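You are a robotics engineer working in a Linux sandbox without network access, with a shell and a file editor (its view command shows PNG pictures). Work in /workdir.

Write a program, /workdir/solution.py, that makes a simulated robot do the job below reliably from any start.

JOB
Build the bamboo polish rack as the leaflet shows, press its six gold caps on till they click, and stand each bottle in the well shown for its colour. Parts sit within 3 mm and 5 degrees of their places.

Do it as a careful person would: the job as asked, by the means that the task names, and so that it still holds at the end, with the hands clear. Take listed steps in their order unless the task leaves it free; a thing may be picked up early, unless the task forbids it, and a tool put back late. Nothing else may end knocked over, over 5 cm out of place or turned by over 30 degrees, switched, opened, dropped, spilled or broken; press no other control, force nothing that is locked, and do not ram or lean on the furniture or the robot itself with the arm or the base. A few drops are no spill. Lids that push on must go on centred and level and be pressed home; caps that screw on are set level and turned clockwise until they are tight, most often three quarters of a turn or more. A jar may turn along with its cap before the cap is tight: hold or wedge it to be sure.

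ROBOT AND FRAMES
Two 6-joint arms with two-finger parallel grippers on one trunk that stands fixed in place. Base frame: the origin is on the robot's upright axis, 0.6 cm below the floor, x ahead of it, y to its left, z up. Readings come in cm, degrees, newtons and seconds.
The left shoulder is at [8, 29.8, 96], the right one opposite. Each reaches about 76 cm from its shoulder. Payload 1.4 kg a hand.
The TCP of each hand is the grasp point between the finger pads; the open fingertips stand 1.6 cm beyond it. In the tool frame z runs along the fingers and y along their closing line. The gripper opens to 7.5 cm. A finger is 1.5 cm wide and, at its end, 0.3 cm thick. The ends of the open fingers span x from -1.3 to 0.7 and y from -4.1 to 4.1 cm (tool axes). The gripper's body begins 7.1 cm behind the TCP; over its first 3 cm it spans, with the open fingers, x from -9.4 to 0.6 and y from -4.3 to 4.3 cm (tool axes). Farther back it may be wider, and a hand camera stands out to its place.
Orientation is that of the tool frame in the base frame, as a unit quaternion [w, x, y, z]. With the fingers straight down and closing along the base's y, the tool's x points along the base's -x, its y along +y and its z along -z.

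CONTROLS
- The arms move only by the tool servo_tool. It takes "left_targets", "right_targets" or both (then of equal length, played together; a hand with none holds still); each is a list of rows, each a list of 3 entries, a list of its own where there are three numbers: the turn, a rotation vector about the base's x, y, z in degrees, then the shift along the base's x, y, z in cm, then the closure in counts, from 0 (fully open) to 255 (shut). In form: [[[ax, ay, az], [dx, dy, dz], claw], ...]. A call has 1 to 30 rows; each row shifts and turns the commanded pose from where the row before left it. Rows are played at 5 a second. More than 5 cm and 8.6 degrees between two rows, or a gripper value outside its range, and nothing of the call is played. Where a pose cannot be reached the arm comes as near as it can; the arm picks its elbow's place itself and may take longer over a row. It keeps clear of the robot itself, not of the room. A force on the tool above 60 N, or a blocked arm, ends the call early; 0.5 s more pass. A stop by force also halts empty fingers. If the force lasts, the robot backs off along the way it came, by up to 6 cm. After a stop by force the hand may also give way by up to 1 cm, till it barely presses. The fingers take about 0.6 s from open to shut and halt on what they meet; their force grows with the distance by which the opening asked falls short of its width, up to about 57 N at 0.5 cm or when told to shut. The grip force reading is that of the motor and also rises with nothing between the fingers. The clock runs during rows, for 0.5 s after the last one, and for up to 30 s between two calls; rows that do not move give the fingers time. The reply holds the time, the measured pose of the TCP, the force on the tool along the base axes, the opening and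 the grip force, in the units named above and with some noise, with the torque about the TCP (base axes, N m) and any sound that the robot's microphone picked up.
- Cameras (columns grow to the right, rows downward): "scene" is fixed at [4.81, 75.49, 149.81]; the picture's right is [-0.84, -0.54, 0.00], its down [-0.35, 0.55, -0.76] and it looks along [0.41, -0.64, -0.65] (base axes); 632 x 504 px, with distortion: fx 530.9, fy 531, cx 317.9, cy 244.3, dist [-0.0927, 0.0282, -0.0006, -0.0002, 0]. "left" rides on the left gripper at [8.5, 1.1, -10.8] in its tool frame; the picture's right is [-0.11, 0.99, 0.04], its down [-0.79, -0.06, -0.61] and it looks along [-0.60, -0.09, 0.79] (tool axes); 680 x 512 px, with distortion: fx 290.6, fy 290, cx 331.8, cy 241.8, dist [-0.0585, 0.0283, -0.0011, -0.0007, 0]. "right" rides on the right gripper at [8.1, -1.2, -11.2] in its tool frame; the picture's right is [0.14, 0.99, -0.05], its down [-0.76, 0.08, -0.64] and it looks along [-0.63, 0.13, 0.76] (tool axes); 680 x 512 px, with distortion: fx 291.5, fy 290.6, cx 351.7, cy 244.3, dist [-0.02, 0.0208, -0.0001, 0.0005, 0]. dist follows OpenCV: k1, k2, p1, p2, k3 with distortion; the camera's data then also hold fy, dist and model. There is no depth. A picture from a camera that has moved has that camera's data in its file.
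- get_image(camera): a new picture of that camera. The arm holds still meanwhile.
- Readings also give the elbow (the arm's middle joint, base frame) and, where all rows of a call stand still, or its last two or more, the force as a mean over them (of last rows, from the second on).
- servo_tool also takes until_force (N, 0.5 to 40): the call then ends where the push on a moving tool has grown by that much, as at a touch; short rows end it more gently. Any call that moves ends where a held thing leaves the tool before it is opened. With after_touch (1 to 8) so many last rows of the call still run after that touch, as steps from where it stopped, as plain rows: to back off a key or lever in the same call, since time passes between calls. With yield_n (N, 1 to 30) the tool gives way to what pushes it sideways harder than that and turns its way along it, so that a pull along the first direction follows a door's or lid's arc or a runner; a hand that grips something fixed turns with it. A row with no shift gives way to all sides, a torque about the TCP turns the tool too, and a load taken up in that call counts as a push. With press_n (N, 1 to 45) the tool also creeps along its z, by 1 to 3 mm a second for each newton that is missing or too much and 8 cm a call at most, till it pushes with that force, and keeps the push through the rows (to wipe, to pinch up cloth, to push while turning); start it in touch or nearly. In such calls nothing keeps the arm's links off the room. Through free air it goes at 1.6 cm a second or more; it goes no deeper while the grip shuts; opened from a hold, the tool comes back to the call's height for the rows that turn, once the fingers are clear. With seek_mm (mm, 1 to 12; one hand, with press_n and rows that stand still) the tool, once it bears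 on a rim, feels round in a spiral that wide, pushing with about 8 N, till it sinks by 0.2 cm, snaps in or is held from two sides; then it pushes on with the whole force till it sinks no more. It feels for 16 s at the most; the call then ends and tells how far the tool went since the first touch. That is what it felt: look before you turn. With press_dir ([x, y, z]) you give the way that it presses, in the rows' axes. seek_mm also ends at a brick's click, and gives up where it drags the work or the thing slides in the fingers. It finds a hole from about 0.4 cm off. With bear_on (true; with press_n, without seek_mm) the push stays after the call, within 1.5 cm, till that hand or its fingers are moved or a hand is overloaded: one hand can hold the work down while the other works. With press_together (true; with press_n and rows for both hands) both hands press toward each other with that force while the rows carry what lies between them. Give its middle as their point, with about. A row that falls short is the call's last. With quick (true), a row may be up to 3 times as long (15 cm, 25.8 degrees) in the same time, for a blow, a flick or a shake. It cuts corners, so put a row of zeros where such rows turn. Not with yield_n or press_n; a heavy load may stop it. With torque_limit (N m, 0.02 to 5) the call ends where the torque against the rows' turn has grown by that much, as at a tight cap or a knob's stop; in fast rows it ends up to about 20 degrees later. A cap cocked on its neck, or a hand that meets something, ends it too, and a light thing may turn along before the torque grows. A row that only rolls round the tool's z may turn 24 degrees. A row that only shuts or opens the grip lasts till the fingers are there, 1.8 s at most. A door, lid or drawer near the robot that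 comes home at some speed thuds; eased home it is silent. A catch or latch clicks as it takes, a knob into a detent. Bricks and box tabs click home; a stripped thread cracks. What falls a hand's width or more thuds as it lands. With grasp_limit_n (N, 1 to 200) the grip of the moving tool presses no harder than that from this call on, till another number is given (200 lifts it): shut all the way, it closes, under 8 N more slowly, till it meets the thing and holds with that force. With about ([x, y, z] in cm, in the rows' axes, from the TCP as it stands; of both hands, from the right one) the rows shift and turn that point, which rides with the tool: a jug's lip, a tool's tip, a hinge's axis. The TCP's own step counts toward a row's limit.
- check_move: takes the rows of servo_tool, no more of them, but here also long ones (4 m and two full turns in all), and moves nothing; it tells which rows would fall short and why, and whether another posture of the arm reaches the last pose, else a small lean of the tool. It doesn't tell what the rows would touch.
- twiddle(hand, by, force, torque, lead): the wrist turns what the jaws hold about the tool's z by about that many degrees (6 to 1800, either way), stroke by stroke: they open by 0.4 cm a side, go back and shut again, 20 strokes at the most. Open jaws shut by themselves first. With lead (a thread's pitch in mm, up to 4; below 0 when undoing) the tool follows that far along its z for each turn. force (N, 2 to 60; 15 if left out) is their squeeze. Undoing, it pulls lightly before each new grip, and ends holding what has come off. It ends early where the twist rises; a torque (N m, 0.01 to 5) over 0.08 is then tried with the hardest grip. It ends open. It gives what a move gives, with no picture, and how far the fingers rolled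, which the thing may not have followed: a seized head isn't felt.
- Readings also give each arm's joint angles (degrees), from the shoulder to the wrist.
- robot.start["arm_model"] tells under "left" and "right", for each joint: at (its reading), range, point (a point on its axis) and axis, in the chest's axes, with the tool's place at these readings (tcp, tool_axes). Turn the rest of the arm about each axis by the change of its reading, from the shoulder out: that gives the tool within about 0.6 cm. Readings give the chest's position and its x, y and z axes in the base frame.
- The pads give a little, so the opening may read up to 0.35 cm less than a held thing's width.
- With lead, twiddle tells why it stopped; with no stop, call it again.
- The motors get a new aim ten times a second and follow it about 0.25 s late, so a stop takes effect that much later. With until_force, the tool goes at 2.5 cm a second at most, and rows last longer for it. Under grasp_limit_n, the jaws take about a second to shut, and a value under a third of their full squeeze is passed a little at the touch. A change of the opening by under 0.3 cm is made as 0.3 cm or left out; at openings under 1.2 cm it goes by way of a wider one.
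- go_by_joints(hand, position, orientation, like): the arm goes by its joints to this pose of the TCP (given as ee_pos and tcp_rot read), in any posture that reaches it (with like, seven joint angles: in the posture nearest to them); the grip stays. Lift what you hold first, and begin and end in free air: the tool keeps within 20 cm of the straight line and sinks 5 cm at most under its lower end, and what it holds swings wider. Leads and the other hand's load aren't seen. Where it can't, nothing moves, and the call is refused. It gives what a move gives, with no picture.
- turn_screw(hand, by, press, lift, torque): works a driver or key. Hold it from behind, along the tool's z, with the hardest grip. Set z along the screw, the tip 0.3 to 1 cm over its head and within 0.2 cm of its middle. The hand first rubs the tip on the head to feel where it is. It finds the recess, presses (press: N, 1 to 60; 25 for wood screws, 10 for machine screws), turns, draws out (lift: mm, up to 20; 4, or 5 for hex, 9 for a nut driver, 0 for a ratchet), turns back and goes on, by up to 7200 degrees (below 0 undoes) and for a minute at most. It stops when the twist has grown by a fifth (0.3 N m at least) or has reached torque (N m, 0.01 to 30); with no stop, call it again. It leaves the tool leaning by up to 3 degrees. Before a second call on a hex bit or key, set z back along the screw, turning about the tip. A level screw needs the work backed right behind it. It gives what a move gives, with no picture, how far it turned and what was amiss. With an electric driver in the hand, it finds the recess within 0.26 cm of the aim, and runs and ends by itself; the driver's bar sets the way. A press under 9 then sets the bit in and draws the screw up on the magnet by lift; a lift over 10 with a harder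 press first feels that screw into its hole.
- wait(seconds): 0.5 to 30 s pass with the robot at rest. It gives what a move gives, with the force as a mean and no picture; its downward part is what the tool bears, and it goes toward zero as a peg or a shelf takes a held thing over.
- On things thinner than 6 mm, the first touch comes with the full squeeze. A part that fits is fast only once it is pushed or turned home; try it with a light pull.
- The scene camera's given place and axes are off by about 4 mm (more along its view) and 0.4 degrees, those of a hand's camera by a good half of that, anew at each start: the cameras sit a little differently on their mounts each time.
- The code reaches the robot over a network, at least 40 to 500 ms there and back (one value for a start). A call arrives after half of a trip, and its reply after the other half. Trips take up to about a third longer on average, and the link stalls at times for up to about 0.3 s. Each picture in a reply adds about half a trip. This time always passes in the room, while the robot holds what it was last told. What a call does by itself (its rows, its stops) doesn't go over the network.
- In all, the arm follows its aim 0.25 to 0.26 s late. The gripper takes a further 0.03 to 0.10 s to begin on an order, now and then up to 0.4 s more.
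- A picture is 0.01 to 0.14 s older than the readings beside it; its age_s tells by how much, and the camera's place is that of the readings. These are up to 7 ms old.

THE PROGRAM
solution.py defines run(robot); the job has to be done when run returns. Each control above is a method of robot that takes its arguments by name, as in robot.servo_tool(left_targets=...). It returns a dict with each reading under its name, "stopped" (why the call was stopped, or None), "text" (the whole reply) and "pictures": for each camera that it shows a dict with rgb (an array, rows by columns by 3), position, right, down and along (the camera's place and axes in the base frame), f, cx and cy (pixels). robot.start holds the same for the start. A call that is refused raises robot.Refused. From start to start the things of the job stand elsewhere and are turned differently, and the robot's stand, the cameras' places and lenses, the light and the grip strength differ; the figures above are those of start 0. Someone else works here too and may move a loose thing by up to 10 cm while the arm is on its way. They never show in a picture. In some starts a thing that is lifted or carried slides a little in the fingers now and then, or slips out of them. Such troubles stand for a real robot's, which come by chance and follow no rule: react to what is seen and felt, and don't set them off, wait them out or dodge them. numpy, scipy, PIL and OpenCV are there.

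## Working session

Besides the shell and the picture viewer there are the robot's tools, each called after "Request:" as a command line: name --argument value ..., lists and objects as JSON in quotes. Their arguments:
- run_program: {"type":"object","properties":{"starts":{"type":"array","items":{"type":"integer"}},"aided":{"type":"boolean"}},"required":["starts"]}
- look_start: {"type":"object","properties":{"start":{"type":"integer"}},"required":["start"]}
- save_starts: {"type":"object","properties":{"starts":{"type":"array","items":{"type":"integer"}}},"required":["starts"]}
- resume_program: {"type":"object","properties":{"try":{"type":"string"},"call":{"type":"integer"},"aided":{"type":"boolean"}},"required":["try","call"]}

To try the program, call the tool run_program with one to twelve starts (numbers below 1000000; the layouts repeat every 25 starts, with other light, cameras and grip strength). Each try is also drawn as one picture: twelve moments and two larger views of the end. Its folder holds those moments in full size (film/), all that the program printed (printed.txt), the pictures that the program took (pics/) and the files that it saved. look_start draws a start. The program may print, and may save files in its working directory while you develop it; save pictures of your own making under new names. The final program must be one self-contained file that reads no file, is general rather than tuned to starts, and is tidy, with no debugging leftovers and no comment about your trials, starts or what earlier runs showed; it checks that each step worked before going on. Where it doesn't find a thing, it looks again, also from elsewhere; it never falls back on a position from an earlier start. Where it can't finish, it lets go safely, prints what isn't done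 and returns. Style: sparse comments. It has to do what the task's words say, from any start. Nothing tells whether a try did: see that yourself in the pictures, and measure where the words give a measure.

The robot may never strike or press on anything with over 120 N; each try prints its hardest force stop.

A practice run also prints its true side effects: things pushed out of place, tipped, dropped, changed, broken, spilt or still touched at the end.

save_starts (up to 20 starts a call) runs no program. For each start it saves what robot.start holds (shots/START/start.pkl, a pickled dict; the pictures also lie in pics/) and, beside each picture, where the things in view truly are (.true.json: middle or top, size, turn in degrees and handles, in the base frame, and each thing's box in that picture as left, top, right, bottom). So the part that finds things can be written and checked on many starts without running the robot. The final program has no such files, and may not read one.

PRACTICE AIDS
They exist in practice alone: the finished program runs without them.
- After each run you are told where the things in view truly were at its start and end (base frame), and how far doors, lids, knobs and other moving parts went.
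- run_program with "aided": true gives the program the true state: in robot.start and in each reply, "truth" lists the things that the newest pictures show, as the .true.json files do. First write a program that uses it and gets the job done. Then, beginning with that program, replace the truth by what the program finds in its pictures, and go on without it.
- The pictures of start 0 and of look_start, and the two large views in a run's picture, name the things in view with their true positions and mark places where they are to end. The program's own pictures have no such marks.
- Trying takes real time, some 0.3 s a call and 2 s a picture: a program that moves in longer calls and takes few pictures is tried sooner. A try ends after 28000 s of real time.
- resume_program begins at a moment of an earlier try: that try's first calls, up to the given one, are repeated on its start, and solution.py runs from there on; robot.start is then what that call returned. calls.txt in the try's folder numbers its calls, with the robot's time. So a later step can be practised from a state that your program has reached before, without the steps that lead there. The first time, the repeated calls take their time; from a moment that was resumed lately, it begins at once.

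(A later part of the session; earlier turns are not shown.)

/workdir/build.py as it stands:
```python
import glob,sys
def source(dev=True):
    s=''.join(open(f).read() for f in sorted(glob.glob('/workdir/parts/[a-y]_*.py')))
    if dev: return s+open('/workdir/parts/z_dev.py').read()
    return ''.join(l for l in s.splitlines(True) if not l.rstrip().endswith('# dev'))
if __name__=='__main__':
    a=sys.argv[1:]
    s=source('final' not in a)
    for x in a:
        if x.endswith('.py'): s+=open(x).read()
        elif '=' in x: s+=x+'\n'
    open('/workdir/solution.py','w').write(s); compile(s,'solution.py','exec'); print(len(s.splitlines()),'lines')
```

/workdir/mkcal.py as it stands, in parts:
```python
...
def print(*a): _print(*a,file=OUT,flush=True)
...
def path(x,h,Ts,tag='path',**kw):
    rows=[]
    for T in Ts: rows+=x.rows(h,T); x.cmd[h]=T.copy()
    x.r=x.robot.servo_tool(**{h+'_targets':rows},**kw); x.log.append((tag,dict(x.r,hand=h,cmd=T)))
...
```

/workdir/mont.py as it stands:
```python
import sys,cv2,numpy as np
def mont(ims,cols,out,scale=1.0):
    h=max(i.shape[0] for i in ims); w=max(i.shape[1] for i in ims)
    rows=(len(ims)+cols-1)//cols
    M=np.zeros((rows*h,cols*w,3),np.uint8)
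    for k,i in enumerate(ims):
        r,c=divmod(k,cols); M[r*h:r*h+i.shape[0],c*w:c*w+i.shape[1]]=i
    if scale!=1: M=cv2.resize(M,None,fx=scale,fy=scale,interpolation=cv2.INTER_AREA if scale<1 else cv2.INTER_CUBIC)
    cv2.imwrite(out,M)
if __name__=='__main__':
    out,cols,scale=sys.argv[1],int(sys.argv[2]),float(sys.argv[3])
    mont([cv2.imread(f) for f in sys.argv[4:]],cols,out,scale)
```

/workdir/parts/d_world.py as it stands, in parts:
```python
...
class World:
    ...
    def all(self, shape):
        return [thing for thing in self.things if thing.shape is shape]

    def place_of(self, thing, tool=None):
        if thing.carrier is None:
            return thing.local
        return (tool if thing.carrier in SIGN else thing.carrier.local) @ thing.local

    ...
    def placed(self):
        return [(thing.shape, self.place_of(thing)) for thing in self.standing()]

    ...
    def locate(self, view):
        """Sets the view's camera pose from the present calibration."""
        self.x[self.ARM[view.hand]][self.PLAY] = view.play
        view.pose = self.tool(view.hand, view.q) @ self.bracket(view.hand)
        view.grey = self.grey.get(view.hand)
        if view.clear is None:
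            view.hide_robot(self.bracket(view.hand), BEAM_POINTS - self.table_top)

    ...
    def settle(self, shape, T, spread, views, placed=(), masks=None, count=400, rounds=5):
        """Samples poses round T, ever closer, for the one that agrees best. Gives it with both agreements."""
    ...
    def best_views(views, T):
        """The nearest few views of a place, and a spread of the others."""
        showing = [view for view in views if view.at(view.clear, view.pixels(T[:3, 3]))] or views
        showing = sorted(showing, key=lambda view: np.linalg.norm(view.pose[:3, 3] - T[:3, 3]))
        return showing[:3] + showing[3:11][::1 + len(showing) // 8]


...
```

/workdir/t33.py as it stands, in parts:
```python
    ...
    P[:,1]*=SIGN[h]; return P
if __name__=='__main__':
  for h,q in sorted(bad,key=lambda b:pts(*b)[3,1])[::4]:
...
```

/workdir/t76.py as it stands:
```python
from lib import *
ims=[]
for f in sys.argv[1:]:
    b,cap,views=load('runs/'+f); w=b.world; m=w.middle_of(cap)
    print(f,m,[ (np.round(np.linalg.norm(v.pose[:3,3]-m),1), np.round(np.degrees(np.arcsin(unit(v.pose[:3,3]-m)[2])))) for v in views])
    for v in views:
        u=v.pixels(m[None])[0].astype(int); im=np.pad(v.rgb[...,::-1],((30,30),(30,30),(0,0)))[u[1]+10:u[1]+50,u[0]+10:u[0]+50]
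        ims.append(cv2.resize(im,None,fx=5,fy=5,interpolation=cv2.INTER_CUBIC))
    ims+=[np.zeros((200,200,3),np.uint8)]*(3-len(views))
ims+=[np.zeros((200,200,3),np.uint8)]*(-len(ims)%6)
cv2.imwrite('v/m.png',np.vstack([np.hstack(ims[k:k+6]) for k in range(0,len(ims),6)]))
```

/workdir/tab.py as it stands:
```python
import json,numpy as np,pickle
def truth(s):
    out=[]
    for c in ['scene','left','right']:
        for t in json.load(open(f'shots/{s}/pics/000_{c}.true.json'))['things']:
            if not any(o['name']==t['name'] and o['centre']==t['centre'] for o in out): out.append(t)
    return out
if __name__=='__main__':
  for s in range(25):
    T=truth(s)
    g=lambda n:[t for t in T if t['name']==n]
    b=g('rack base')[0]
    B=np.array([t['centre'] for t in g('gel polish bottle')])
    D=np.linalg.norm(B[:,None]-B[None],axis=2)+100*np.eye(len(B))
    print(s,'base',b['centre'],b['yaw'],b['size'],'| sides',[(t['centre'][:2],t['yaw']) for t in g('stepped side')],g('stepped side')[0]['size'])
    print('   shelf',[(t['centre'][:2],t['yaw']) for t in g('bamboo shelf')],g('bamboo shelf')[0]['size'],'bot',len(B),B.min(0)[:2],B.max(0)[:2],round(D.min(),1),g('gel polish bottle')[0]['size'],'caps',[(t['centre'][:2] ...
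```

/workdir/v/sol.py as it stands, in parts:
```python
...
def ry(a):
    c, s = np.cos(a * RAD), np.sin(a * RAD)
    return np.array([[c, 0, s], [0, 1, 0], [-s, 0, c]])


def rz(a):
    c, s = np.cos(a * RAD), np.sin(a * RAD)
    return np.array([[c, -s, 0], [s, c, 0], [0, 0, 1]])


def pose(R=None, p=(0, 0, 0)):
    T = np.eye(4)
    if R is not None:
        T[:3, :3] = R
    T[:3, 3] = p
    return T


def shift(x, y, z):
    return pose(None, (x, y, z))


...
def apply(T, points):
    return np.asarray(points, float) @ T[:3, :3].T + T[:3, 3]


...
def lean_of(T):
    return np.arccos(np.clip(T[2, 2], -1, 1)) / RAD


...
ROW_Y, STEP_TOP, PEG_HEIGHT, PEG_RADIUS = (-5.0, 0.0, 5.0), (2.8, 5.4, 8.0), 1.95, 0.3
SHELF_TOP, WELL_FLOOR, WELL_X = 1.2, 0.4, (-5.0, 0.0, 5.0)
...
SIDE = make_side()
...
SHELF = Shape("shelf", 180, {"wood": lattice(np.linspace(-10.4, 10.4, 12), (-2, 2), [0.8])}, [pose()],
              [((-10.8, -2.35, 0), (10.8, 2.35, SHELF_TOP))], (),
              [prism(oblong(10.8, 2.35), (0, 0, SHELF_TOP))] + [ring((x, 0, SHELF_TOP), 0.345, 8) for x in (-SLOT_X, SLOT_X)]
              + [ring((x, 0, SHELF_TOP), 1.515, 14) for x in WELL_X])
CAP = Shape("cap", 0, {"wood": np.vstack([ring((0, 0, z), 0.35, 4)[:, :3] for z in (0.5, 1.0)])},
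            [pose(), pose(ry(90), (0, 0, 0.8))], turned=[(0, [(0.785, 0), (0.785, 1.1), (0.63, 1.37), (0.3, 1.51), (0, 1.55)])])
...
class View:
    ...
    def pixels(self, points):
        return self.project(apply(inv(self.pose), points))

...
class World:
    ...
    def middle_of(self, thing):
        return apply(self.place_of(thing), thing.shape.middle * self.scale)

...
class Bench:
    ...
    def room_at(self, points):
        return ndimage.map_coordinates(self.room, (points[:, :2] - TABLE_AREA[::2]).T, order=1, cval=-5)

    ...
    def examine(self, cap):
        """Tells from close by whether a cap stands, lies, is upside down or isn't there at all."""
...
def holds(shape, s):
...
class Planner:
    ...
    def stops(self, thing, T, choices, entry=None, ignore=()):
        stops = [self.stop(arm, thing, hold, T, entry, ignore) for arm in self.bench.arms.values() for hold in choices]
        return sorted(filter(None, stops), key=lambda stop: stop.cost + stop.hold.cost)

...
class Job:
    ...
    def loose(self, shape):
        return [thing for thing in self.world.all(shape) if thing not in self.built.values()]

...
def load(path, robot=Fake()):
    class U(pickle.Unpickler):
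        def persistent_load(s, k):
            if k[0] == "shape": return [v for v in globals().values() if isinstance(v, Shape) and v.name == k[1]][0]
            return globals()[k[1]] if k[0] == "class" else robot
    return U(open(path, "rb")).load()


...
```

```bash
cd /workdir; grep -n "def search_tumbled" -A32 parts/d_world.py; grep -n "def agreement" -A26 parts/d_world.py; grep -n "def best_views" -A10 parts/d_world.py; grep -n "def find_lost" -A10 parts/g_survey.py; grep -n "right_limit" parts/*.py; ls runs/05[4-9]*/state/*search* | head -40
```

```text
466:    def search_tumbled(self, shape, last, views):
467-        """The best pose, with its score, near the last one for a part that may lie or lean on others."""
468-        def cells(points):
469-            return np.clip((points - middle)[..., :2] * 4 + 100, 0, 199).astype(np.int32)
470-
471-        def apart(poses):
472-            points = apply_all(poses, core).reshape(-1, 3)
473-            shares = [(other.distance(apply(inv(U), points) / s) < 0).reshape(len(poses), len(core)).mean(1) for other, U in placed]
474-            return np.max([np.zeros(len(poses)), *shares], 0) < 0.3
475-
476-        def refined(results, count, turn, reach, rounds):
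477-            spread = np.diag(np.repeat([turn, reach], 3) ** 2)
478-            results = [self.settle(shape, T, spread, views, placed, None, 240, rounds) for T, _ in results[:count]]
479-            return sorted([(T, 0.5 * paint + edge) for T, paint, edge in results if apart(T[None])[0]], key=lambda result: -result[1])
480-
481-        s, middle = self.scale, apply(last, shape.middle * self.scale)
482-        placed = [(other, U) for other, U in self.placed() if np.linalg.norm((U[:3, 3] - middle)[:2]) < 16 + other.radius + shape.radius]
483-        core = np.vstack(list(shape.core.values())) * s
484-        relief = np.zeros((200, 200), np.float32)
485-        for hull in sorted((apply(T, hull * s) for other, T in placed for hull in other.hulls), key=lambda hull: hull[:, 2].max()):
486-            cv2.fillConvexPoly(relief, cv2.convexHull(cells(hull)), hull[:, 2].max())
487-        offsets = np.arange(-8, 8.1, 0.4 if shape is CAP else 0.8)
488-        guesses = [(last, np.inf)]
489-        for R in tumbles(shape, last):
490-            poses = np.tile(pose(R), (len(offsets) ** 2, 1, 1))
491-            poses[:, :3, 3] = middle + lattice(offsets, offsets, [0]) - R @ shape.middle * s
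492-            skin = apply_all(poses, shape.skin * s)
493-            column, row = cells(skin).transpose(2, 0, 1)
494-            on_top, on_ground = (relief[row, column] - skin[..., 2]).max(1), -skin[..., 2].min(1)
495-            poses = np.concatenate([poses, poses])
496-            poses[:, 2, 3] += np.r_[on_top - 0.03 * shape.radius, on_ground + HOLDER_TOP]
497-            paint = self.agreement(shape, poses, views)[0]
498-            if shape is BOTTLE:
227:    def agreement(self, shape, poses, views, outlines=None, blur=3.0, masks=None):
228-        """How well each pose agrees with the paint in the views and, given outlines, with their edges."""
229-        paint = {name: np.zeros((2, len(poses))) for name in shape.core}
230-        edge = np.zeros((2, len(poses)))
231-        for k, view in enumerate(views):
232-            seen = inv(view.pose) @ poses
233-            for name, points in shape.core.items():
234-                uv = view.project(apply_all(seen, points * self.scale))
235-                votes = view.at(view.paint(name), uv) * (view.at(masks[k], uv) if masks else 1)
236-                paint[name] += votes.mean(1), np.abs(votes).mean(1)
237-            if outlines and len(outlines[k][0]):
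238-                points, _, normal = outlines[k]
239-                uv = view.project(apply_all(seen, points))
240-                layer = np.round(np.arctan2(normal[:, 1], normal[:, 0]) / RAD / 30).astype(int) % 6
241-                clear = view.at(view.clear, uv)
242-                near = np.maximum(0, 1 - view.at(view.edge_distances(shape is CAP and poses[0, 2, 3] < BASE_TOP), uv, layer) / (4 * blur))
243-                edge[0] += np.where(clear, near, 0.3).sum(1)
244-                edge[1] += len(points)
245-        return np.min([votes / (count + 0.1) for votes, count in paint.values()], 0), edge[0] / (edge[1] + 1)
246-
247-    def settle(self, shape, T, spread, views, placed=(), masks=None, count=400, rounds=5):
248-        """Samples poses round T, ever closer, for the one that agrees best. Gives it with both agreements."""
249-        random = np.random.default_rng(0)
250-        mean, weigh = np.zeros(6), np.linalg.inv(spread + 1e-8 * np.eye(6))
251-        for _ in range(rounds):
252-            centre = T @ nudge(mean)
253-            outlines = [self.visible_outline(view, shape, centre, [(shape, centre), *placed]) for view in views]
521:    def best_views(views, T):
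522-        """The nearest few views of a place, and a spread of the others."""
523-        showing = [view for view in views if view.at(view.clear, view.pixels(T[:3, 3]))] or views
524-        showing = sorted(showing, key=lambda view: np.linalg.norm(view.pose[:3, 3] - T[:3, 3]))
525-        return showing[:3] + showing[3:11][::1 + len(showing) // 8]
526-
527-
528-def tumbles(shape, T):
529-    """The turns in which a part may come to rest when it falls from the pose T."""
530-    if not shape.period:
531-        step = 45 if shape is CAP else 18
202:    def find_lost(self):
203-        for thing in 2 * self.world.things:
204-            if thing.lost and (thing is self.base or not thing.missed):
205-                self.find_again(thing)
206-
207-    def find_again(self, thing):
208-        """Looks for a lost part round its last place, from more and more sides, and then all over the table."""
209-        world, last, views = self.world, self.world.middle_of(thing) * (1, 1, 0.3), []
210-        cells = spots_in(TABLE_AREA, 1.0 if thing is self.base else 0.4)
211-        cells = cells[self.room_at(cells) > (-10 if thing.shape.period else -2.5)]
212-        for hand in sorted(SIGN, key=lambda hand: np.linalg.norm(last - mount_of(hand))):
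parts/d_world.py:46:        self.things, self.grey, self.furniture, self.right_limit = [], {}, [], -50.0
parts/d_world.py:129:        return [(WALL, shift(0, self.right_limit, 0))] + self.furniture
parts/g_survey.py:190:        world.right_limit = min(-43, rightmost - 7)
parts/j_job.py:192:        elif self.world.middle_of(thing)[1] < self.world.right_limit + 4:
parts/j_job.py:193:            self.world.right_limit -= 0.8
runs/054_start117/state/070_search.pkl
runs/054_start120/state/086_search.pkl
runs/054_start122/state/309_search.pkl
runs/054_start122/state/562_search.pkl
runs/054_start128/state/255_search.pkl
runs/054_start128/state/338_search.pkl
runs/054_start132/state/512_search.pkl
runs/054_start148/state/372_search.pkl
runs/055_start124/state/447_search.pkl
runs/055_start124/state/454_search.pkl
runs/056_start121/state/339_search.pkl
runs/056_start121/state/352_search.pkl
runs/056_start121/state/415_search.pkl
runs/056_start121/state/477_search.pkl
runs/056_start121/state/491_search.pkl
runs/056_start121/state/535_search.pkl
runs/057_start125/state/182_search.pkl
runs/057_start125/state/223_search.pkl
runs/057_start126/state/377_search.pkl
runs/057_start126/state/384_search.pkl
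runs/057_start126/state/422_search.pkl
runs/057_start126/state/425_search.pkl
runs/057_start126/state/432_search.pkl
runs/057_start126/state/442_search.pkl
runs/057_start126/state/447_search.pkl
runs/057_start126/state/485_search.pkl
runs/057_start126/state/496_search.pkl
runs/057_start126/state/504_search.pkl
runs/057_start126/state/542_search.pkl
runs/057_start126/state/553_search.pkl
runs/057_start126/state/561_search.pkl
runs/057_start126/state/599_search.pkl
runs/057_start126/state/610_search.pkl
runs/057_start126/state/619_search.pkl
runs/057_start126/state/657_search.pkl
runs/057_start126/state/668_search.pkl
runs/057_start126/state/676_search.pkl
runs/057_start126/state/714_search.pkl
runs/057_start130/state/265_search.pkl
runs/057_start130/state/348_search.pkl
```

```bash
cd /workdir && sed -n 498,519p parts/d_world.py; cat > t78.py <<'E'
from lib import *
ims=[]
for f in sys.argv[1:]:
    b,thing,views=load('runs/'+f); w=b.world; s=w.scale
    for v in views: w.locate(v)
    sides=[t for t in w.all(SIDE) if t.carrier]
    if len(sides)<2 or sum(1 for t in w.all(SHELF) if t.carrier)<3: continue
    out=[]
    for sd in sides:
        for row in range(3):
            T=pose(b.base.local[:3,:3],apply(w.place_of(sd),np.array([0,ROW_Y[row],STEP_TOP[row]+SHELF_TOP])*s))
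            has=[t for t in w.all(CAP) if np.linalg.norm(w.place_of(t)[:3,3]-T[:3,3])<0.8]
            vs=w.best_views(views,T)[:4]
            pl=[(sh,U) for sh,U in w.placed() if not (sh is CAP and np.linalg.norm(U[:3,3]-T[:3,3])<.8)]
            U,p,e=w.settle(CAP,T,np.diag([0,0,0,.15,.15,.15])**2,vs,pl,None,240,5)
            out.append(f"{'L' if has and has[0].lost else 'C' if has else '-'}{.5*p+e:.2f}")
    print(f,thing.shape.name,len(views),out)
E
python3 t78.py 065_start228/state/{365,372,409}_search.pkl 055_start124/state/{447,454}_search.pkl 056_start121/state/{339,352,415,477}_search.pkl; grep -E "refound|on peg" runs/055_start124/out.txt runs/056_start121/out.txt | cut -c1-200 | head -30
```

```text
            if shape is BOTTLE:
                paint[paint > 0.3] *= apart(poses[paint > 0.3])
            poses = poses[paint > max(0.3, paint.max() - 0.3)]
            if len(poses):
                T = poses[len(poses) // 4]
                outlines = [[part[::2] for part in self.visible_outline(view, shape, T, [(shape, T)])] for view in views]
                score = (0.5, 1) @ np.array(self.agreement(shape, poses, views, outlines, 5 + shape.radius))
                guesses.append((poses[score.argmax()], score.max()))
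        guesses = sorted(guesses, key=lambda guess: -guess[1])
        return refined(refined(refined(guesses, 80, 6, 0.5, 3), 16, 3, 0.3, 5), 5, 1.5, 0.15, 5)[:1]

    def plausible(self, shape, guesses, views, masks):
        """Indices of the best guesses by a quick test of a few inner points."""
        name, core = next(iter(shape.core.items()))
        order = np.argsort(-np.linalg.norm(core - core.mean(0), axis=1))
        keep, misses = np.arange(len(guesses)), np.zeros(len(guesses))
        for tested, point in enumerate(core[order] * self.scale):
            spots = guesses[keep, :3, :3] @ point + guesses[keep, :3, 3]
            misses[keep] += sum(view.votes(name, spots, mask) for view, mask in zip(views, masks)) < 0
            keep = keep[misses[keep] <= 2 + 0.15 * tested]
        return keep[np.argsort(misses[keep] + np.random.default_rng(0).random(len(keep)))[:6000]]

065_start228/state/365_search.pkl cap 3 ['-0.78', 'L1.01', 'C1.27', '-0.86', 'C1.30', 'C1.32']
065_start228/state/372_search.pkl cap 6 ['-0.82', 'L1.01', 'C1.24', '-0.80', 'C1.24', 'C1.25']
065_start228/state/409_search.pkl cap 24 ['-0.81', 'L1.02', 'C1.21', '-0.75', 'C1.25', 'C1.15']
055_start124/state/447_search.pkl cap 3 ['C1.22', 'C1.23', 'C1.20', 'C1.18', 'L0.91', 'C1.28']
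055_start124/state/454_search.pkl cap 6 ['C1.21', 'C1.27', 'C1.26', 'C1.19', 'L0.89', 'C1.34']
056_start121/state/339_search.pkl cap 3 ['-0.78', 'C1.25', 'C1.21', '-0.77', 'C1.20', 'L1.22']
056_start121/state/352_search.pkl cap 6 ['-0.80', 'C1.29', 'C1.21', '-0.81', 'C1.19', 'L1.25']
056_start121/state/415_search.pkl cap 3 ['-0.77', 'C1.26', 'C1.28', '-0.69', 'C1.30', 'L1.21']
056_start121/state/477_search.pkl cap 3 ['-0.77', 'C1.25', 'C1.26', '-0.77', 'C1.24', 'L1.34']
runs/055_start124/out.txt:[447] refound tumbled? 1.05 [(array([41.21,  2.7 ,  7.53]), 87, np.float64(1.12))]
runs/055_start124/out.txt:[447] refound scores []
runs/055_start124/out.txt:[454] refound tumbled? 1.05 [(array([40.93,  3.21,  7.17]), 1, np.float64(1.18))]
runs/055_start124/out.txt:[454] refound cap 18 [40.76  4.33  7.99] [40.93  3.21  7.17] 1.33 []
runs/055_start124/out.txt:[461] refound posture [0.73 0.  ] 0.66 315 []
runs/055_start124/out.txt:[461]   on peg? [ 0.03 -0.   83.52  1.13  0.11  0.14]
runs/056_start121/out.txt:[339] refound tumbled? 1.05 [(array([46.91, 10.16,  9.74]), 1, np.float64(1.23))]
runs/056_start121/out.txt:[339] refound cap 15 [46.94 10.23 10.63] [46.91 10.16  9.74] 0.93 []
runs/056_start121/out.txt:[345] refound posture [0.71 0.  ] 0.59 120 []
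runs/056_start121/out.txt:[352] refound tumbled? 1.05 [(array([46.97, 10.18,  9.71]), 3, np.float64(1.17))]
runs/056_start121/out.txt:[352] refound cap 15 [46.93 10.18 10.57] [46.97 10.18  9.71] 2.82 []
runs/056_start121/out.txt:[359] refound posture [0.76 0.  ] 0.64 120 []
runs/056_start121/out.txt:[359]   on peg? [ 0.28 -0.23 93.97  0.03  0.02  0.26]
runs/056_start121/out.txt:[415] refound tumbled? 1.05 [(array([46.94, 10.17,  9.71]), 3, np.float64(1.22))]
runs/056_start121/out.txt:[415] refound cap 15 [46.95 10.23 10.42] [46.94 10.17  9.71] 2.69 []
runs/056_start121/out.txt:[422] refound posture [0.74 0.  ] 0.66 300 []
runs/056_start121/out.txt:[422]   on peg? [ 0.34 -0.14 94.01  0.    0.03  0.25]
runs/056_start121/out.txt:[477] refound tumbled? 1.05 [(array([46.91, 10.16,  9.72]), 3, np.float64(1.32))]
runs/056_start121/out.txt:[477] refound cap 15 [46.96 10.23 10.4 ] [46.91 10.16  9.72] 3.33 []
runs/056_start121/out.txt:[483] refound posture [0.72 0.  ] 0.62 180 []
runs/056_start121/out.txt:[491] refound tumbled? 1.05 [(array([46.88, 10.16,  9.7 ]), 2, np.float64(1.33))]
runs/056_start121/out.txt:[491] refound cap 15 [46.97 10.14 10.52] [46.88 10.16  9.7 ] 2.42 []
runs/056_start121/out.txt:[498] refound posture [0.55 0.  ] 0.56 315 []
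runs/056_start121/out.txt:[535] refound tumbled? 1.05 [(array([46.88, 10.14,  9.7 ]), 4, np.float64(1.33))]
runs/056_start121/out.txt:[535] refound cap 15 [46.94 10.16 10.56] [46.88 10.14  9.7 ] 3.53 []
runs/056_start121/out.txt:[542] refound posture [0.78 0.  ] 0.65 300 []
runs/056_start121/out.txt:[542]   on peg? [ 0.29 -0.17 94.04  0.01  0.05  0.24]
runs/056_start121/out.txt:[584]   on peg? [ 0.15  0.02 91.77 55.22 25.22 -4.61]
runs/056_start121/out.txt:[618]   on peg? [ 0.13  0.19 93.15 18.19 26.95 -4.68]
```

```bash
cd /workdir && cat > t79.py <<'E'
from lib import *
b,thing,views=load('runs/'+sys.argv[1]); w=b.world; m=w.middle_of(thing); print(m,w.scale); ims=[]; R=int(sys.argv[2]); z=200//R
for v in views[:6]:
    w.locate(v); u=v.pixels(m[None])[0].astype(int); im=np.pad(v.rgb[...,::-1],((R,R),(R,R),(0,0)))[max(0,u[1]):max(0,u[1])+2*R,max(0,u[0]):max(0,u[0])+2*R]
    im=cv2.resize(im,None,fx=z,fy=z,interpolation=cv2.INTER_CUBIC); cv2.circle(im,(R*z,R*z),2,(255,0,0),-1); ims.append(im)
mont(ims,3,'v/m.png')
E
python3 t79.py 065_start228/state/372_search.pkl 50
```

```text
[39.91 -5.55  7.75] 0.9367048542360525
```

View /workdir/v/m.png

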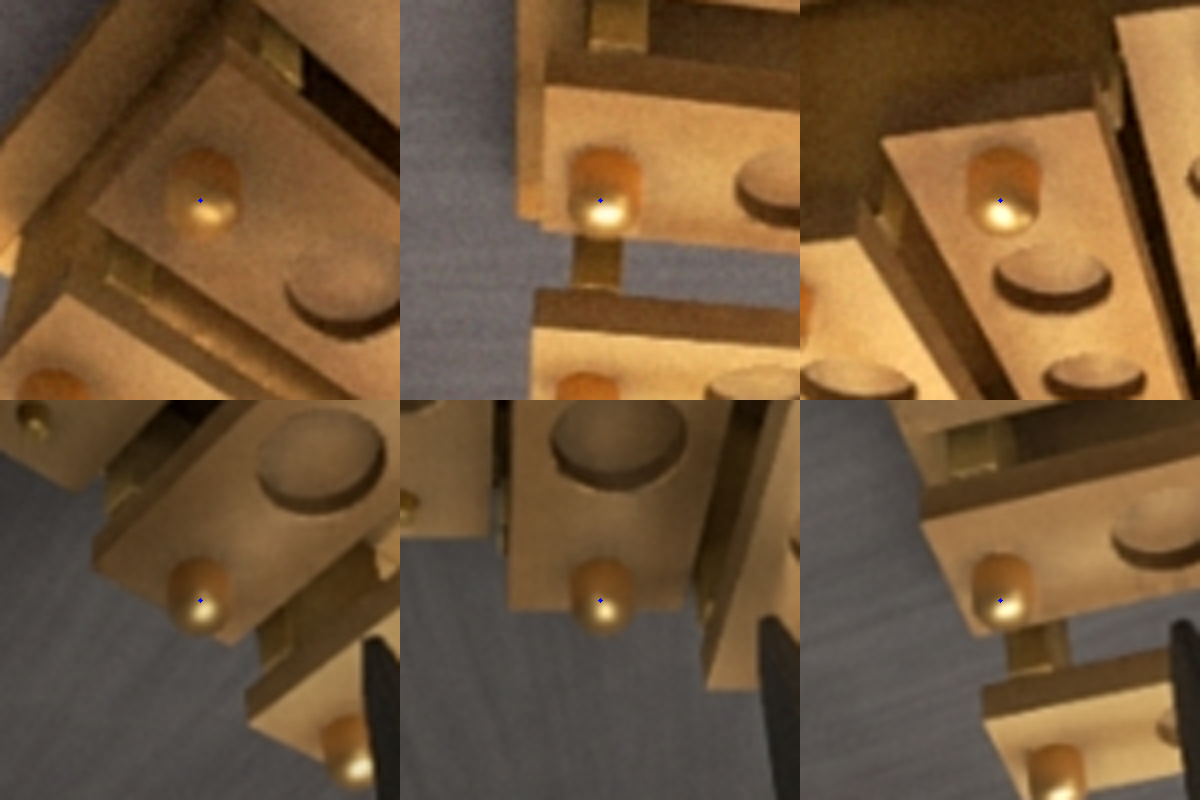

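```bash
cd /workdir && python3 t76.py 065_start203/state/247_examine.pkl && cp v/m.png v/m2.png && cat > t80.py <<'E'
from lib import *
b,cap,views=load('runs/065_start203/state/247_examine.pkl')
b2,c2,v2=load('runs/065_start203/state/245_search.pkl')
a=cv2.imread('v/m2.png')[:,:600]
ims=[cv2.resize(v.rgb[...,::-1],(453,341)) for v in (views+v2)[:3]]
mont(ims+[cv2.resize(a,(453,151))],2,'v/m.png')
job=load('runs/065_start203/state/477_step.pkl')[0]; w=job.world; cap=job.loose(CAP)[0]
print(w.right_limit,w.middle_of(cap),cap.local[:3,2],job.hemmed_in[cap])
for lim in (-50,-51,-52,-53,-55,-60):
    w.right_limit=lim; print(lim,[(s.arm.hand,round(180-lean_of(s.hold.tool)),round(s.cost,1)) for s in job.planner.stops(cap,cap.local,list(holds(CAP,w.scale)))])
E
python3 t80.py; sed -n 176,200p parts/g_survey.py; grep -n "def room_at" -B30 -A6 parts/g_survey.py
```

```text
065_start203/state/247_examine.pkl [ 50.41 -46.64   0.73] [(np.float64(29.0), np.float64(43.0))]
-50.77114693422525 [ 50.44 -46.4    0.69] [-0.45  0.89  0.  ] 11
-50 []
-51 []
-52 [('right', 57, np.float64(0.4))]
-53 [('right', 57, np.float64(0.4))]
-55 [('right', 57, np.float64(0.4)), ('right', 90, np.float64(0.2))]
-60 [('right', 57, np.float64(0.4)), ('right', 90, np.float64(0.1)), ('right', 90, np.float64(0.2))]
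        """Finds the kit, and gives the bottles in the leaflet's order."""
        world, views, self.base = self.world, [], None
        world.forget()
        for turn in (0, 6, -5):
            views = views[-18:] + self.sweep("left", turn) + self.sweep("right", turn)
            keep("sweep", self, views)  # dev
            if not world.grey:
                self.learn_table_colour(views)
            if (self.base or self.find_base(views)) and self.find_kit(views):
                break
        else:
            raise Trouble("the whole kit wasn't found")
        self.map_table(views)
        rightmost = min(apply(thing.local, thing.shape.skin)[:, 1].min() for thing in world.things)
        world.right_limit = min(-43, rightmost - 7)
        painted = [bottle_tone(world, bottle.local, views) for bottle in world.all(BOTTLE)]
        shown = self.read_leaflet(views)
        if shown is None or any(tone is None for tone in painted):
            raise Trouble("the colours couldn't be read")
        for bottle, tone in zip(world.all(BOTTLE), painted):
            bottle.colour = tone
        for hand in ("right", "left"):
            self.use(hand).look_at(self.base.local[:3, 3], CLOSE_LOOKS)
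        self.shown = shown  # dev
        return [world.all(BOTTLE)[k] for k in match_colours(shown, painted)]
123-                    world.loosen(thing, np.array([0.5, 0.5, 0, 0, 0, 0.05]))
124-            if shape in (SIDE, CAP):
125-                world.fade(2)
126-                for view in views:
127-                    world.observe(view)
128-            if len(world.all(shape)) < count:
129-                return False
130-        return True
131-
132-    def map_table(self, views):
133-        """For each centimetre of the table, the distance to its edge or to anything that isn't of the kit."""
134-        world = self.world
135-        xs, ys = np.arange(*TABLE_AREA[:2]), np.arange(*TABLE_AREA[2:])
136-        cells = lattice(xs, ys, [0])
137-        placed = world.placed()
138-        bare, other = np.zeros((2, len(cells)))
139-        for view in views:
140-            world.locate(view)
141-            known = view.cover([apply(inv(view.pose) @ T, hull * world.scale) for shape, T in placed for hull in shape.hulls], 3)
142-            votes = view.votes("table", cells, ~known)
143-            bare, other = bare + (votes > 0), other + (votes < 0)
144-        free = bare > 0.5 * other
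145-        for shape, T in placed:
146-            if shape is not SIDE:
147-                free |= shape.distance(apply(inv(T), cells) / world.scale) < 1.5
148-        free = np.pad(ndimage.median_filter(free.reshape(len(xs), len(ys)), 3), 1)
149-        patches = ndimage.label(ndimage.binary_opening(free, np.ones((3, 3))))[0]
150-        free &= ndimage.binary_dilation(patches == np.bincount(patches[patches > 0]).argmax(), iterations=2)
151-        self.room = np.where(free, ndimage.distance_transform_edt(free) - 0.5, 0.5 - ndimage.distance_transform_edt(~free))[1:-1, 1:-1]
152-
153:    def room_at(self, points):
154-        return ndimage.map_coordinates(self.room, (points[:, :2] - TABLE_AREA[::2]).T, order=1, cval=-5)
155-
156-    def find_leaflet(self, views):
157-        for view in views:
158-            self.world.locate(view)
159-        plans = find_plans(views)
```

View /workdir/v/m.png

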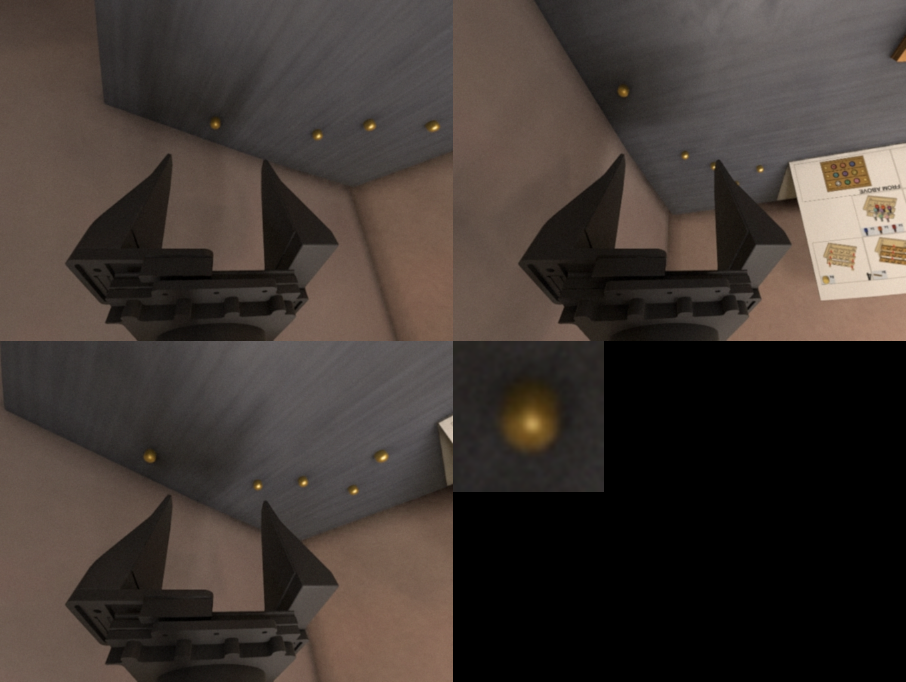

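```bash
cd /workdir && grep -n "TABLE_AREA =" parts/*.py; cat > t81.py <<'E'
from lib import *
job=load('runs/065_start203/state/477_step.pkl')[0]; w=job.world; cap=job.loose(CAP)[0]
print([ (y,round(float(job.bench.room_at(np.array([[50.,y,0]]))[0]),1)) for y in range(-54,-44)])
for x,y in ((50.44,-46.4),(35,-46.4),(60,-46.4),(70,-46.4)):
  cap.local=shift(x,y,0)
  for lim in (-48,-49,-50,-51,-52):
    w.right_limit=lim; print(x,lim,[(s.arm.hand,round(180-lean_of(s.hold.tool)),round(float(s.cost),1)) for s in job.planner.stops(cap,cap.local,list(holds(CAP,w.scale)))][:4])
E
python3 t81.py; grep -h "refound posture" runs/0[5-6]*/out.txt | wc -l; nproc; free -g | head -2
```

```text
parts/g_survey.py:5:TABLE_AREA = (14, 86, -66, 70)
[(-54, -1.5), (-53, -0.5), (-52, 0.5), (-51, 1.5), (-50, 2.3), (-49, 3.1), (-48, 4.0), (-47, 4.9), (-46, 5.8), (-45, 6.7)]
50.44 -48 [('right', 47, 1.3), ('right', 51, 1.3)]
50.44 -49 [('right', 42, 1.1), ('right', 47, 1.0), ('right', 51, 0.8), ('right', 34, 3.7)]
50.44 -50 [('right', 42, 0.8), ('right', 47, 0.6), ('right', 51, 0.4), ('right', 34, 0.8)]
50.44 -51 [('right', 34, 0.8), ('right', 42, 0.5), ('right', 47, 0.2), ('right', 51, 0.1)]
50.44 -52 [('right', 0, 0.1), ('right', 34, 0.4), ('right', 42, 0.1), ('right', 47, 0.1)]
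35 -48 [('right', 47, 1.2), ('right', 51, 1.4)]
35 -49 [('right', 42, 1.0), ('right', 47, 1.2), ('right', 51, 1.4)]
35 -50 [('right', 42, 0.9), ('right', 47, 1.2), ('right', 51, 1.4), ('right', 34, 0.4)]
35 -51 [('right', 34, 0.7), ('right', 20, 0.2), ('right', 42, 0.9), ('right', 47, 1.2)]
35 -52 [('right', 34, 0.5), ('right', 20, 0.2), ('right', 24, 2.3), ('right', 42, 0.9)]
60 -48 [('right', 51, 1.3)]
60 -49 [('right', 47, 1.0), ('right', 51, 0.8), ('right', 34, 3.4)]
60 -50 [('right', 42, 0.8), ('right', 47, 0.7), ('right', 51, 0.4), ('right', 34, 2.3)]
60 -51 [('right', 42, 0.6), ('right', 34, 1.7), ('right', 47, 0.2), ('right', 51, 0.2)]
60 -52 [('right', 34, 0.4), ('right', 42, 0.0), ('right', 47, 0.0), ('right', 51, 0.1)]
70 -48 []
70 -49 []
70 -50 [('right', 51, 0.5), ('right', 47, 2.2)]
70 -51 [('right', 47, 0.3), ('right', 51, 0.2)]
70 -52 [('right', 42, 0.2), ('right', 47, 0.0), ('right', 51, 0.1)]
81
2
               total        used        free      shared  buff/cache   available
Mem:               3           0           2           0           1           3
```

```bash
cd /workdir && cat > t82.py <<'E'
from lib import *
part=int(sys.argv[1]); F=sorted(glob.glob('runs/*/state/*examine.pkl'))[part::2]; D={}
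for f in F:
  try:
    b,cap,views=load(f); w=b.world; n=int(os.path.basename(f).split('_')[0])
    if cap.lost or not views: continue
    S=[g for g in glob.glob(os.path.dirname(f)+'/*_search.pkl') if int(os.path.basename(g).split('_')[0])<=n]
    old=load(max(S,key=lambda g:int(os.path.basename(g).split('_')[0])))[2]
    m=w.middle_of(cap); cap.lost=True
    for v in old: w.locate(v)
    old=w.best_views(old,shift(*m))[:3]
    V=views+old
    turns=[np.eye(3)]+[rz(y)@ry(90) for y in range(0,360,15)]
    poses=[pose(R,m-R@CAP.middle*w.scale) for R in turns]; spread=np.diag([0,0,0,.15,.15,.15])**2
    sc=np.array([[w.settle(CAP,T,spread,[v],w.placed(),count=160,rounds=5)[2] for v in V] for T in poses])
    crops=[]
    for v in V:
        u=np.clip(v.pixels(m[None])[0].astype(int),0,(679,511)); d=np.linalg.norm(v.pose[:3,3]-m); r=int(np.clip(480/d,10,30))
        crops.append(cv2.resize(np.pad(v.rgb[...,::-1],((30,30),(30,30),(0,0)))[u[1]+30-r:u[1]+30+r,u[0]+30-r:u[0]+30+r][::-1,::-1],(52,52),interpolation=cv2.INTER_CUBIC))
    D[f]=dict(m=m,sc=sc,n=len(views),crops=crops,eyes=[v.pose[:3,3]-m for v in V])
  except Exception as e: print(f,repr(e)[:80])
pickle.dump(D,open(f'v/post{part}.pkl','wb'))
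E
(OMP_NUM_THREADS=1 python3 t82.py 0 > v/p0.txt 2>&1 &  OMP_NUM_THREADS=1 python3 t82.py 1 > v/p1.txt 2>&1; wait); cat v/p0.txt v/p1.txt | head; cat > t83.py <<'E'
from lib import *
D={**pickle.load(open('v/post0.pkl','rb')),**pickle.load(open('v/post1.pkl','rb'))}; K=sorted(D); ims=[]
def margin(sc):
    s=np.array([np.mean([e for e in r if e>.1] or 0) for r in sc]); return s[0]-s[1:].max()
for i,k in enumerate(K):
    d=D[k]; im=np.hstack((d['crops']+[np.zeros((52,52,3),np.uint8)]*3)[:4]); im=np.vstack([np.zeros((14,208,3),np.uint8),im]); im=np.pad(im,((0,0),(0,6),(0,0)))
    cv2.putText(im,f"{i} n{d['n']} {margin(d['sc'][:,:d['n']]):+.2f} {margin(d['sc']):+.2f} z{d['m'][2]:.0f}",(0,11),0,.42,(255,255,255)); ims.append(im)
if __name__=='__main__': mont(ims,6,'v/m.png'); print(len(K))
E
python3 t83.py
```

```text
138
```

View /workdir/v/m.png

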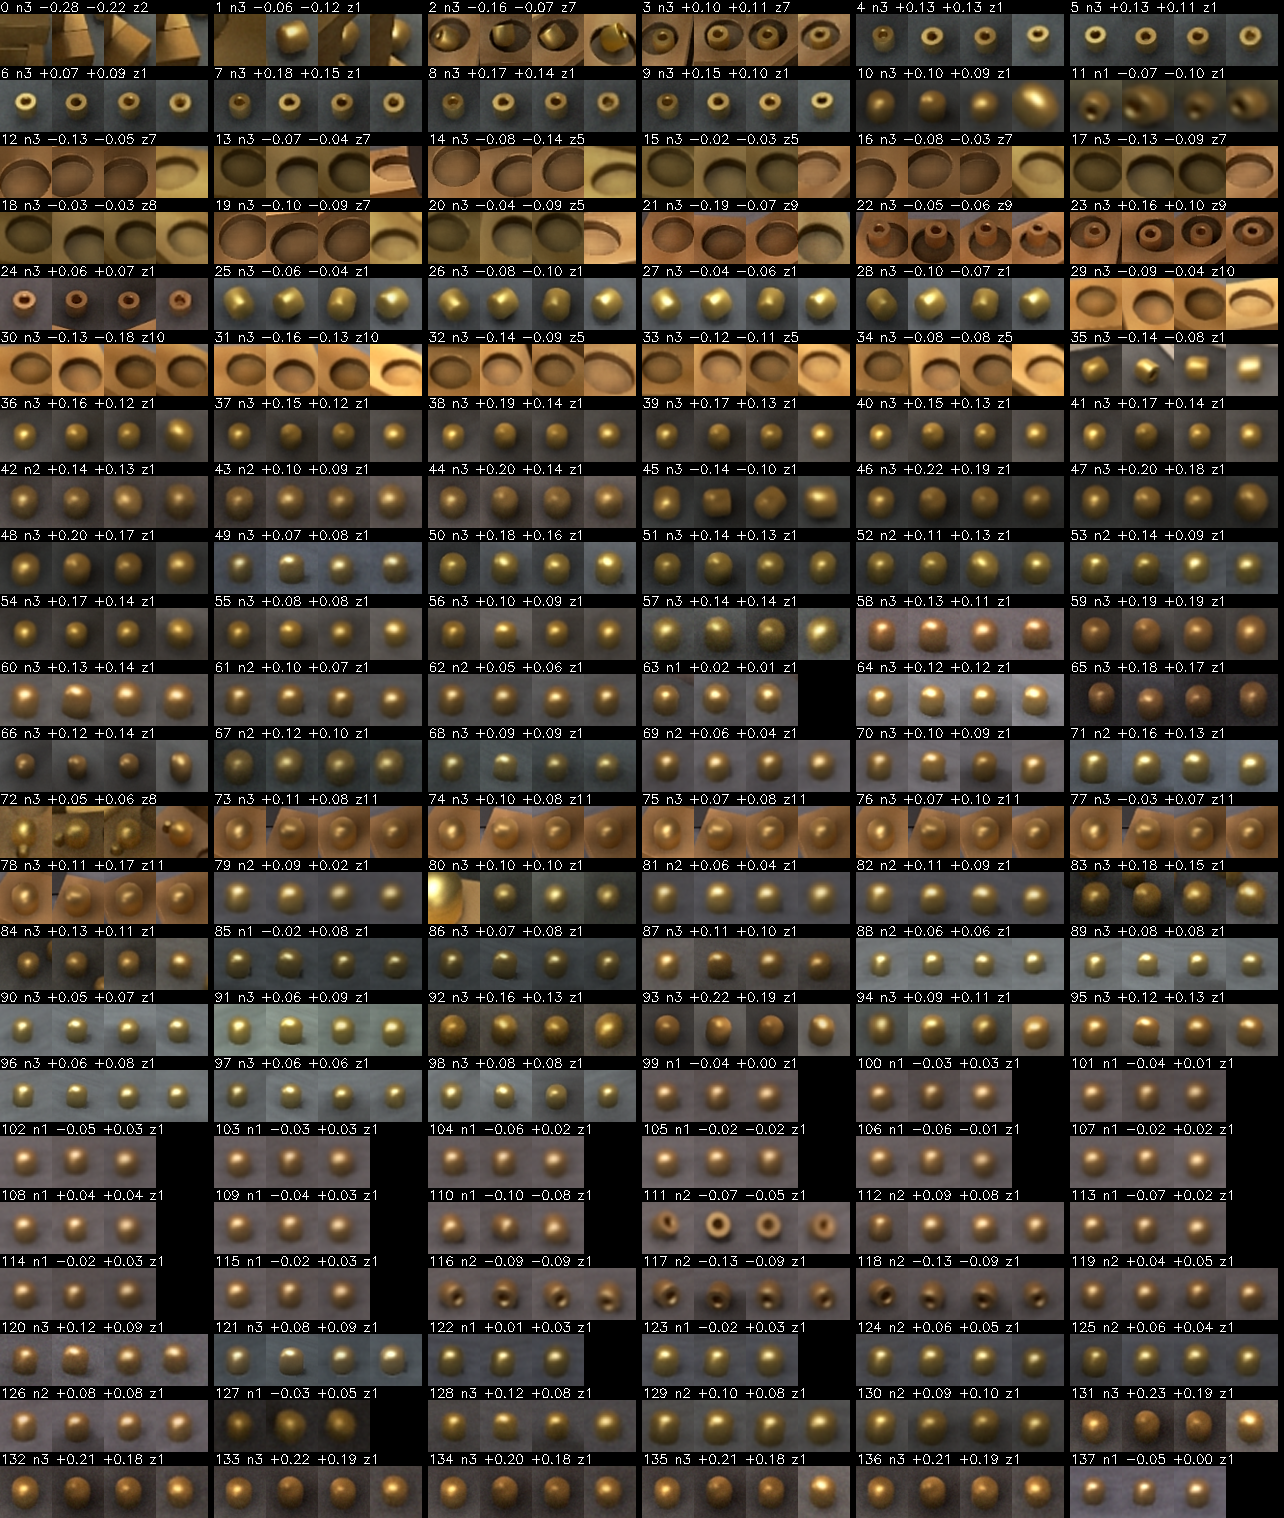

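```bash
cd /workdir && python3 - <<'E'
from t83 import *
print([(i,round(float(margin(D[k]['sc'][:,:3])),3)) for i,k in enumerate(K) if D[k]['n']<3 and margin(D[k]['sc'][:,:3])<0.03])
E
grep -n -B7 -A3 "TROUBLE" runs/065_start238/out.txt | cut -c1-230; grep -n -B6 -A2 "TROUBLE a pose" runs/065_start182/out.txt | cut -c1-200
```

```text
[(11, -0.103), (63, 0.005), (99, 0.004), (100, 0.029), (101, 0.01), (102, 0.028), (104, 0.023), (105, -0.019), (106, -0.007), (107, 0.016), (109, 0.03), (110, -0.084), (111, -0.065), (113, 0.024), (114, 0.028), (116, -0.107), (117, -0.092), (118, -0.105), (123, 0.026), (137, 0.003)]
265-[432]   trim [-0.11  0.03 -0.02]
266-[433]   trim [-0.    0.07  0.16]
267-[434]   trim [-0.02 -0.04  0.16]
268-[441] refound scores [np.float64(1.304806828391734)]
269-[441] refound cap 16 [ 74.08 -30.57   0.7 ] [ 78.32 -30.72  -0.1 ] 0.1 []
270-[442] TEXT ["right hand out of reach, approached as far as the arm can: row 3 (row 3: the arm can't take that pose from this posture; short by 1.1 cm and 2.0 degrees)"]
271-[443] resync right [ -7.95   4.68   2.96 -13.73 -11.5  -23.03]
272:[443] TROUBLE the right arm fell short
273-[444] TEXT ["right hand out of reach, approached as far as the arm can: row 1 (row 1: the arm can't take that pose from this posture; short by 1.0 cm and 2.0 degrees)"]
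274-[444]   on peg? [-0.02  0.25 93.09 22.43 44.18 -4.63]
275-[444] RAKE cap [ 78.31 -30.76   1.5 ] 66.0 [-0.1   0.45  0.7 ]
--
277-[450]   trim [ 0.32 -0.64  0.29]
278-[451]   trim [ 0.25 -0.01  0.25]
279-[452]   trim [ 0.21 -0.06  0.29]
280-[459] refound scores [np.float64(1.3110961365678346)]
281-[459] refound cap 16 [ 73.34 -30.7    0.75] [ 74.37 -31.28  -0.32] 0.24 []
282-[460] TEXT ["right hand out of reach, approached as far as the arm can: row 2 (row 2: the arm can't take that pose from this posture; short by 3.3 cm and 3.0 degrees)"]
283-[461] resync right [ -4.89  10.01   8.13 -33.71   9.72 -11.61]
284:[461] TROUBLE the right arm fell short
285-[461]   on peg? [-0.32 -0.05 94.41 23.14 40.1  -4.63]
286-[461] CARRY cap 16 [0, 1] right tilt 51 [0.   0.   1.14] 0.64 0.16 False
287-[462] TEXT ['right hand out of reach, approached as far as the arm can: row 2 (row 2: joint 4 at its end (1 is at the shoulder); short by 3.7 cm and 4.0 degrees)']
288-[463] resync right [-18.73  14.83  18.5  -70.34 -23.22 -57.63]
289:[463] TROUBLE the right arm fell short
290-[463]   on peg? [-0.32 -0.05 94.41 23.14 40.1  -4.63]
291-[463] CARRY cap 16 [0, 1] right tilt 51 [0.   0.   1.14] 0.64 0.16 False
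292-[465] resnap [ 0.1  -0.04  0.21 -0.14  0.07  0.03]
42-[97]   fit side4:0.81
43-[99]   retrack False ['side'] 0.88 0.91
44-[99]   fit side4:0.79
45-[99]   slid 0.5
46-[99] MISFIT side
47-[102]   fit side4:0.88
48:[102] TROUBLE a pose is out of the left arm's reach
49-[106]   fit side4:0.88
50-[107]   at [-0.27 -0.33  0.05] [ 0.22 -0.18  0.1 ] F [-2.0, 1.9, 2.6] asked (0, 0, 0) (0, 0, 0) (0, 0, -1) [0. 0. 0.]
```

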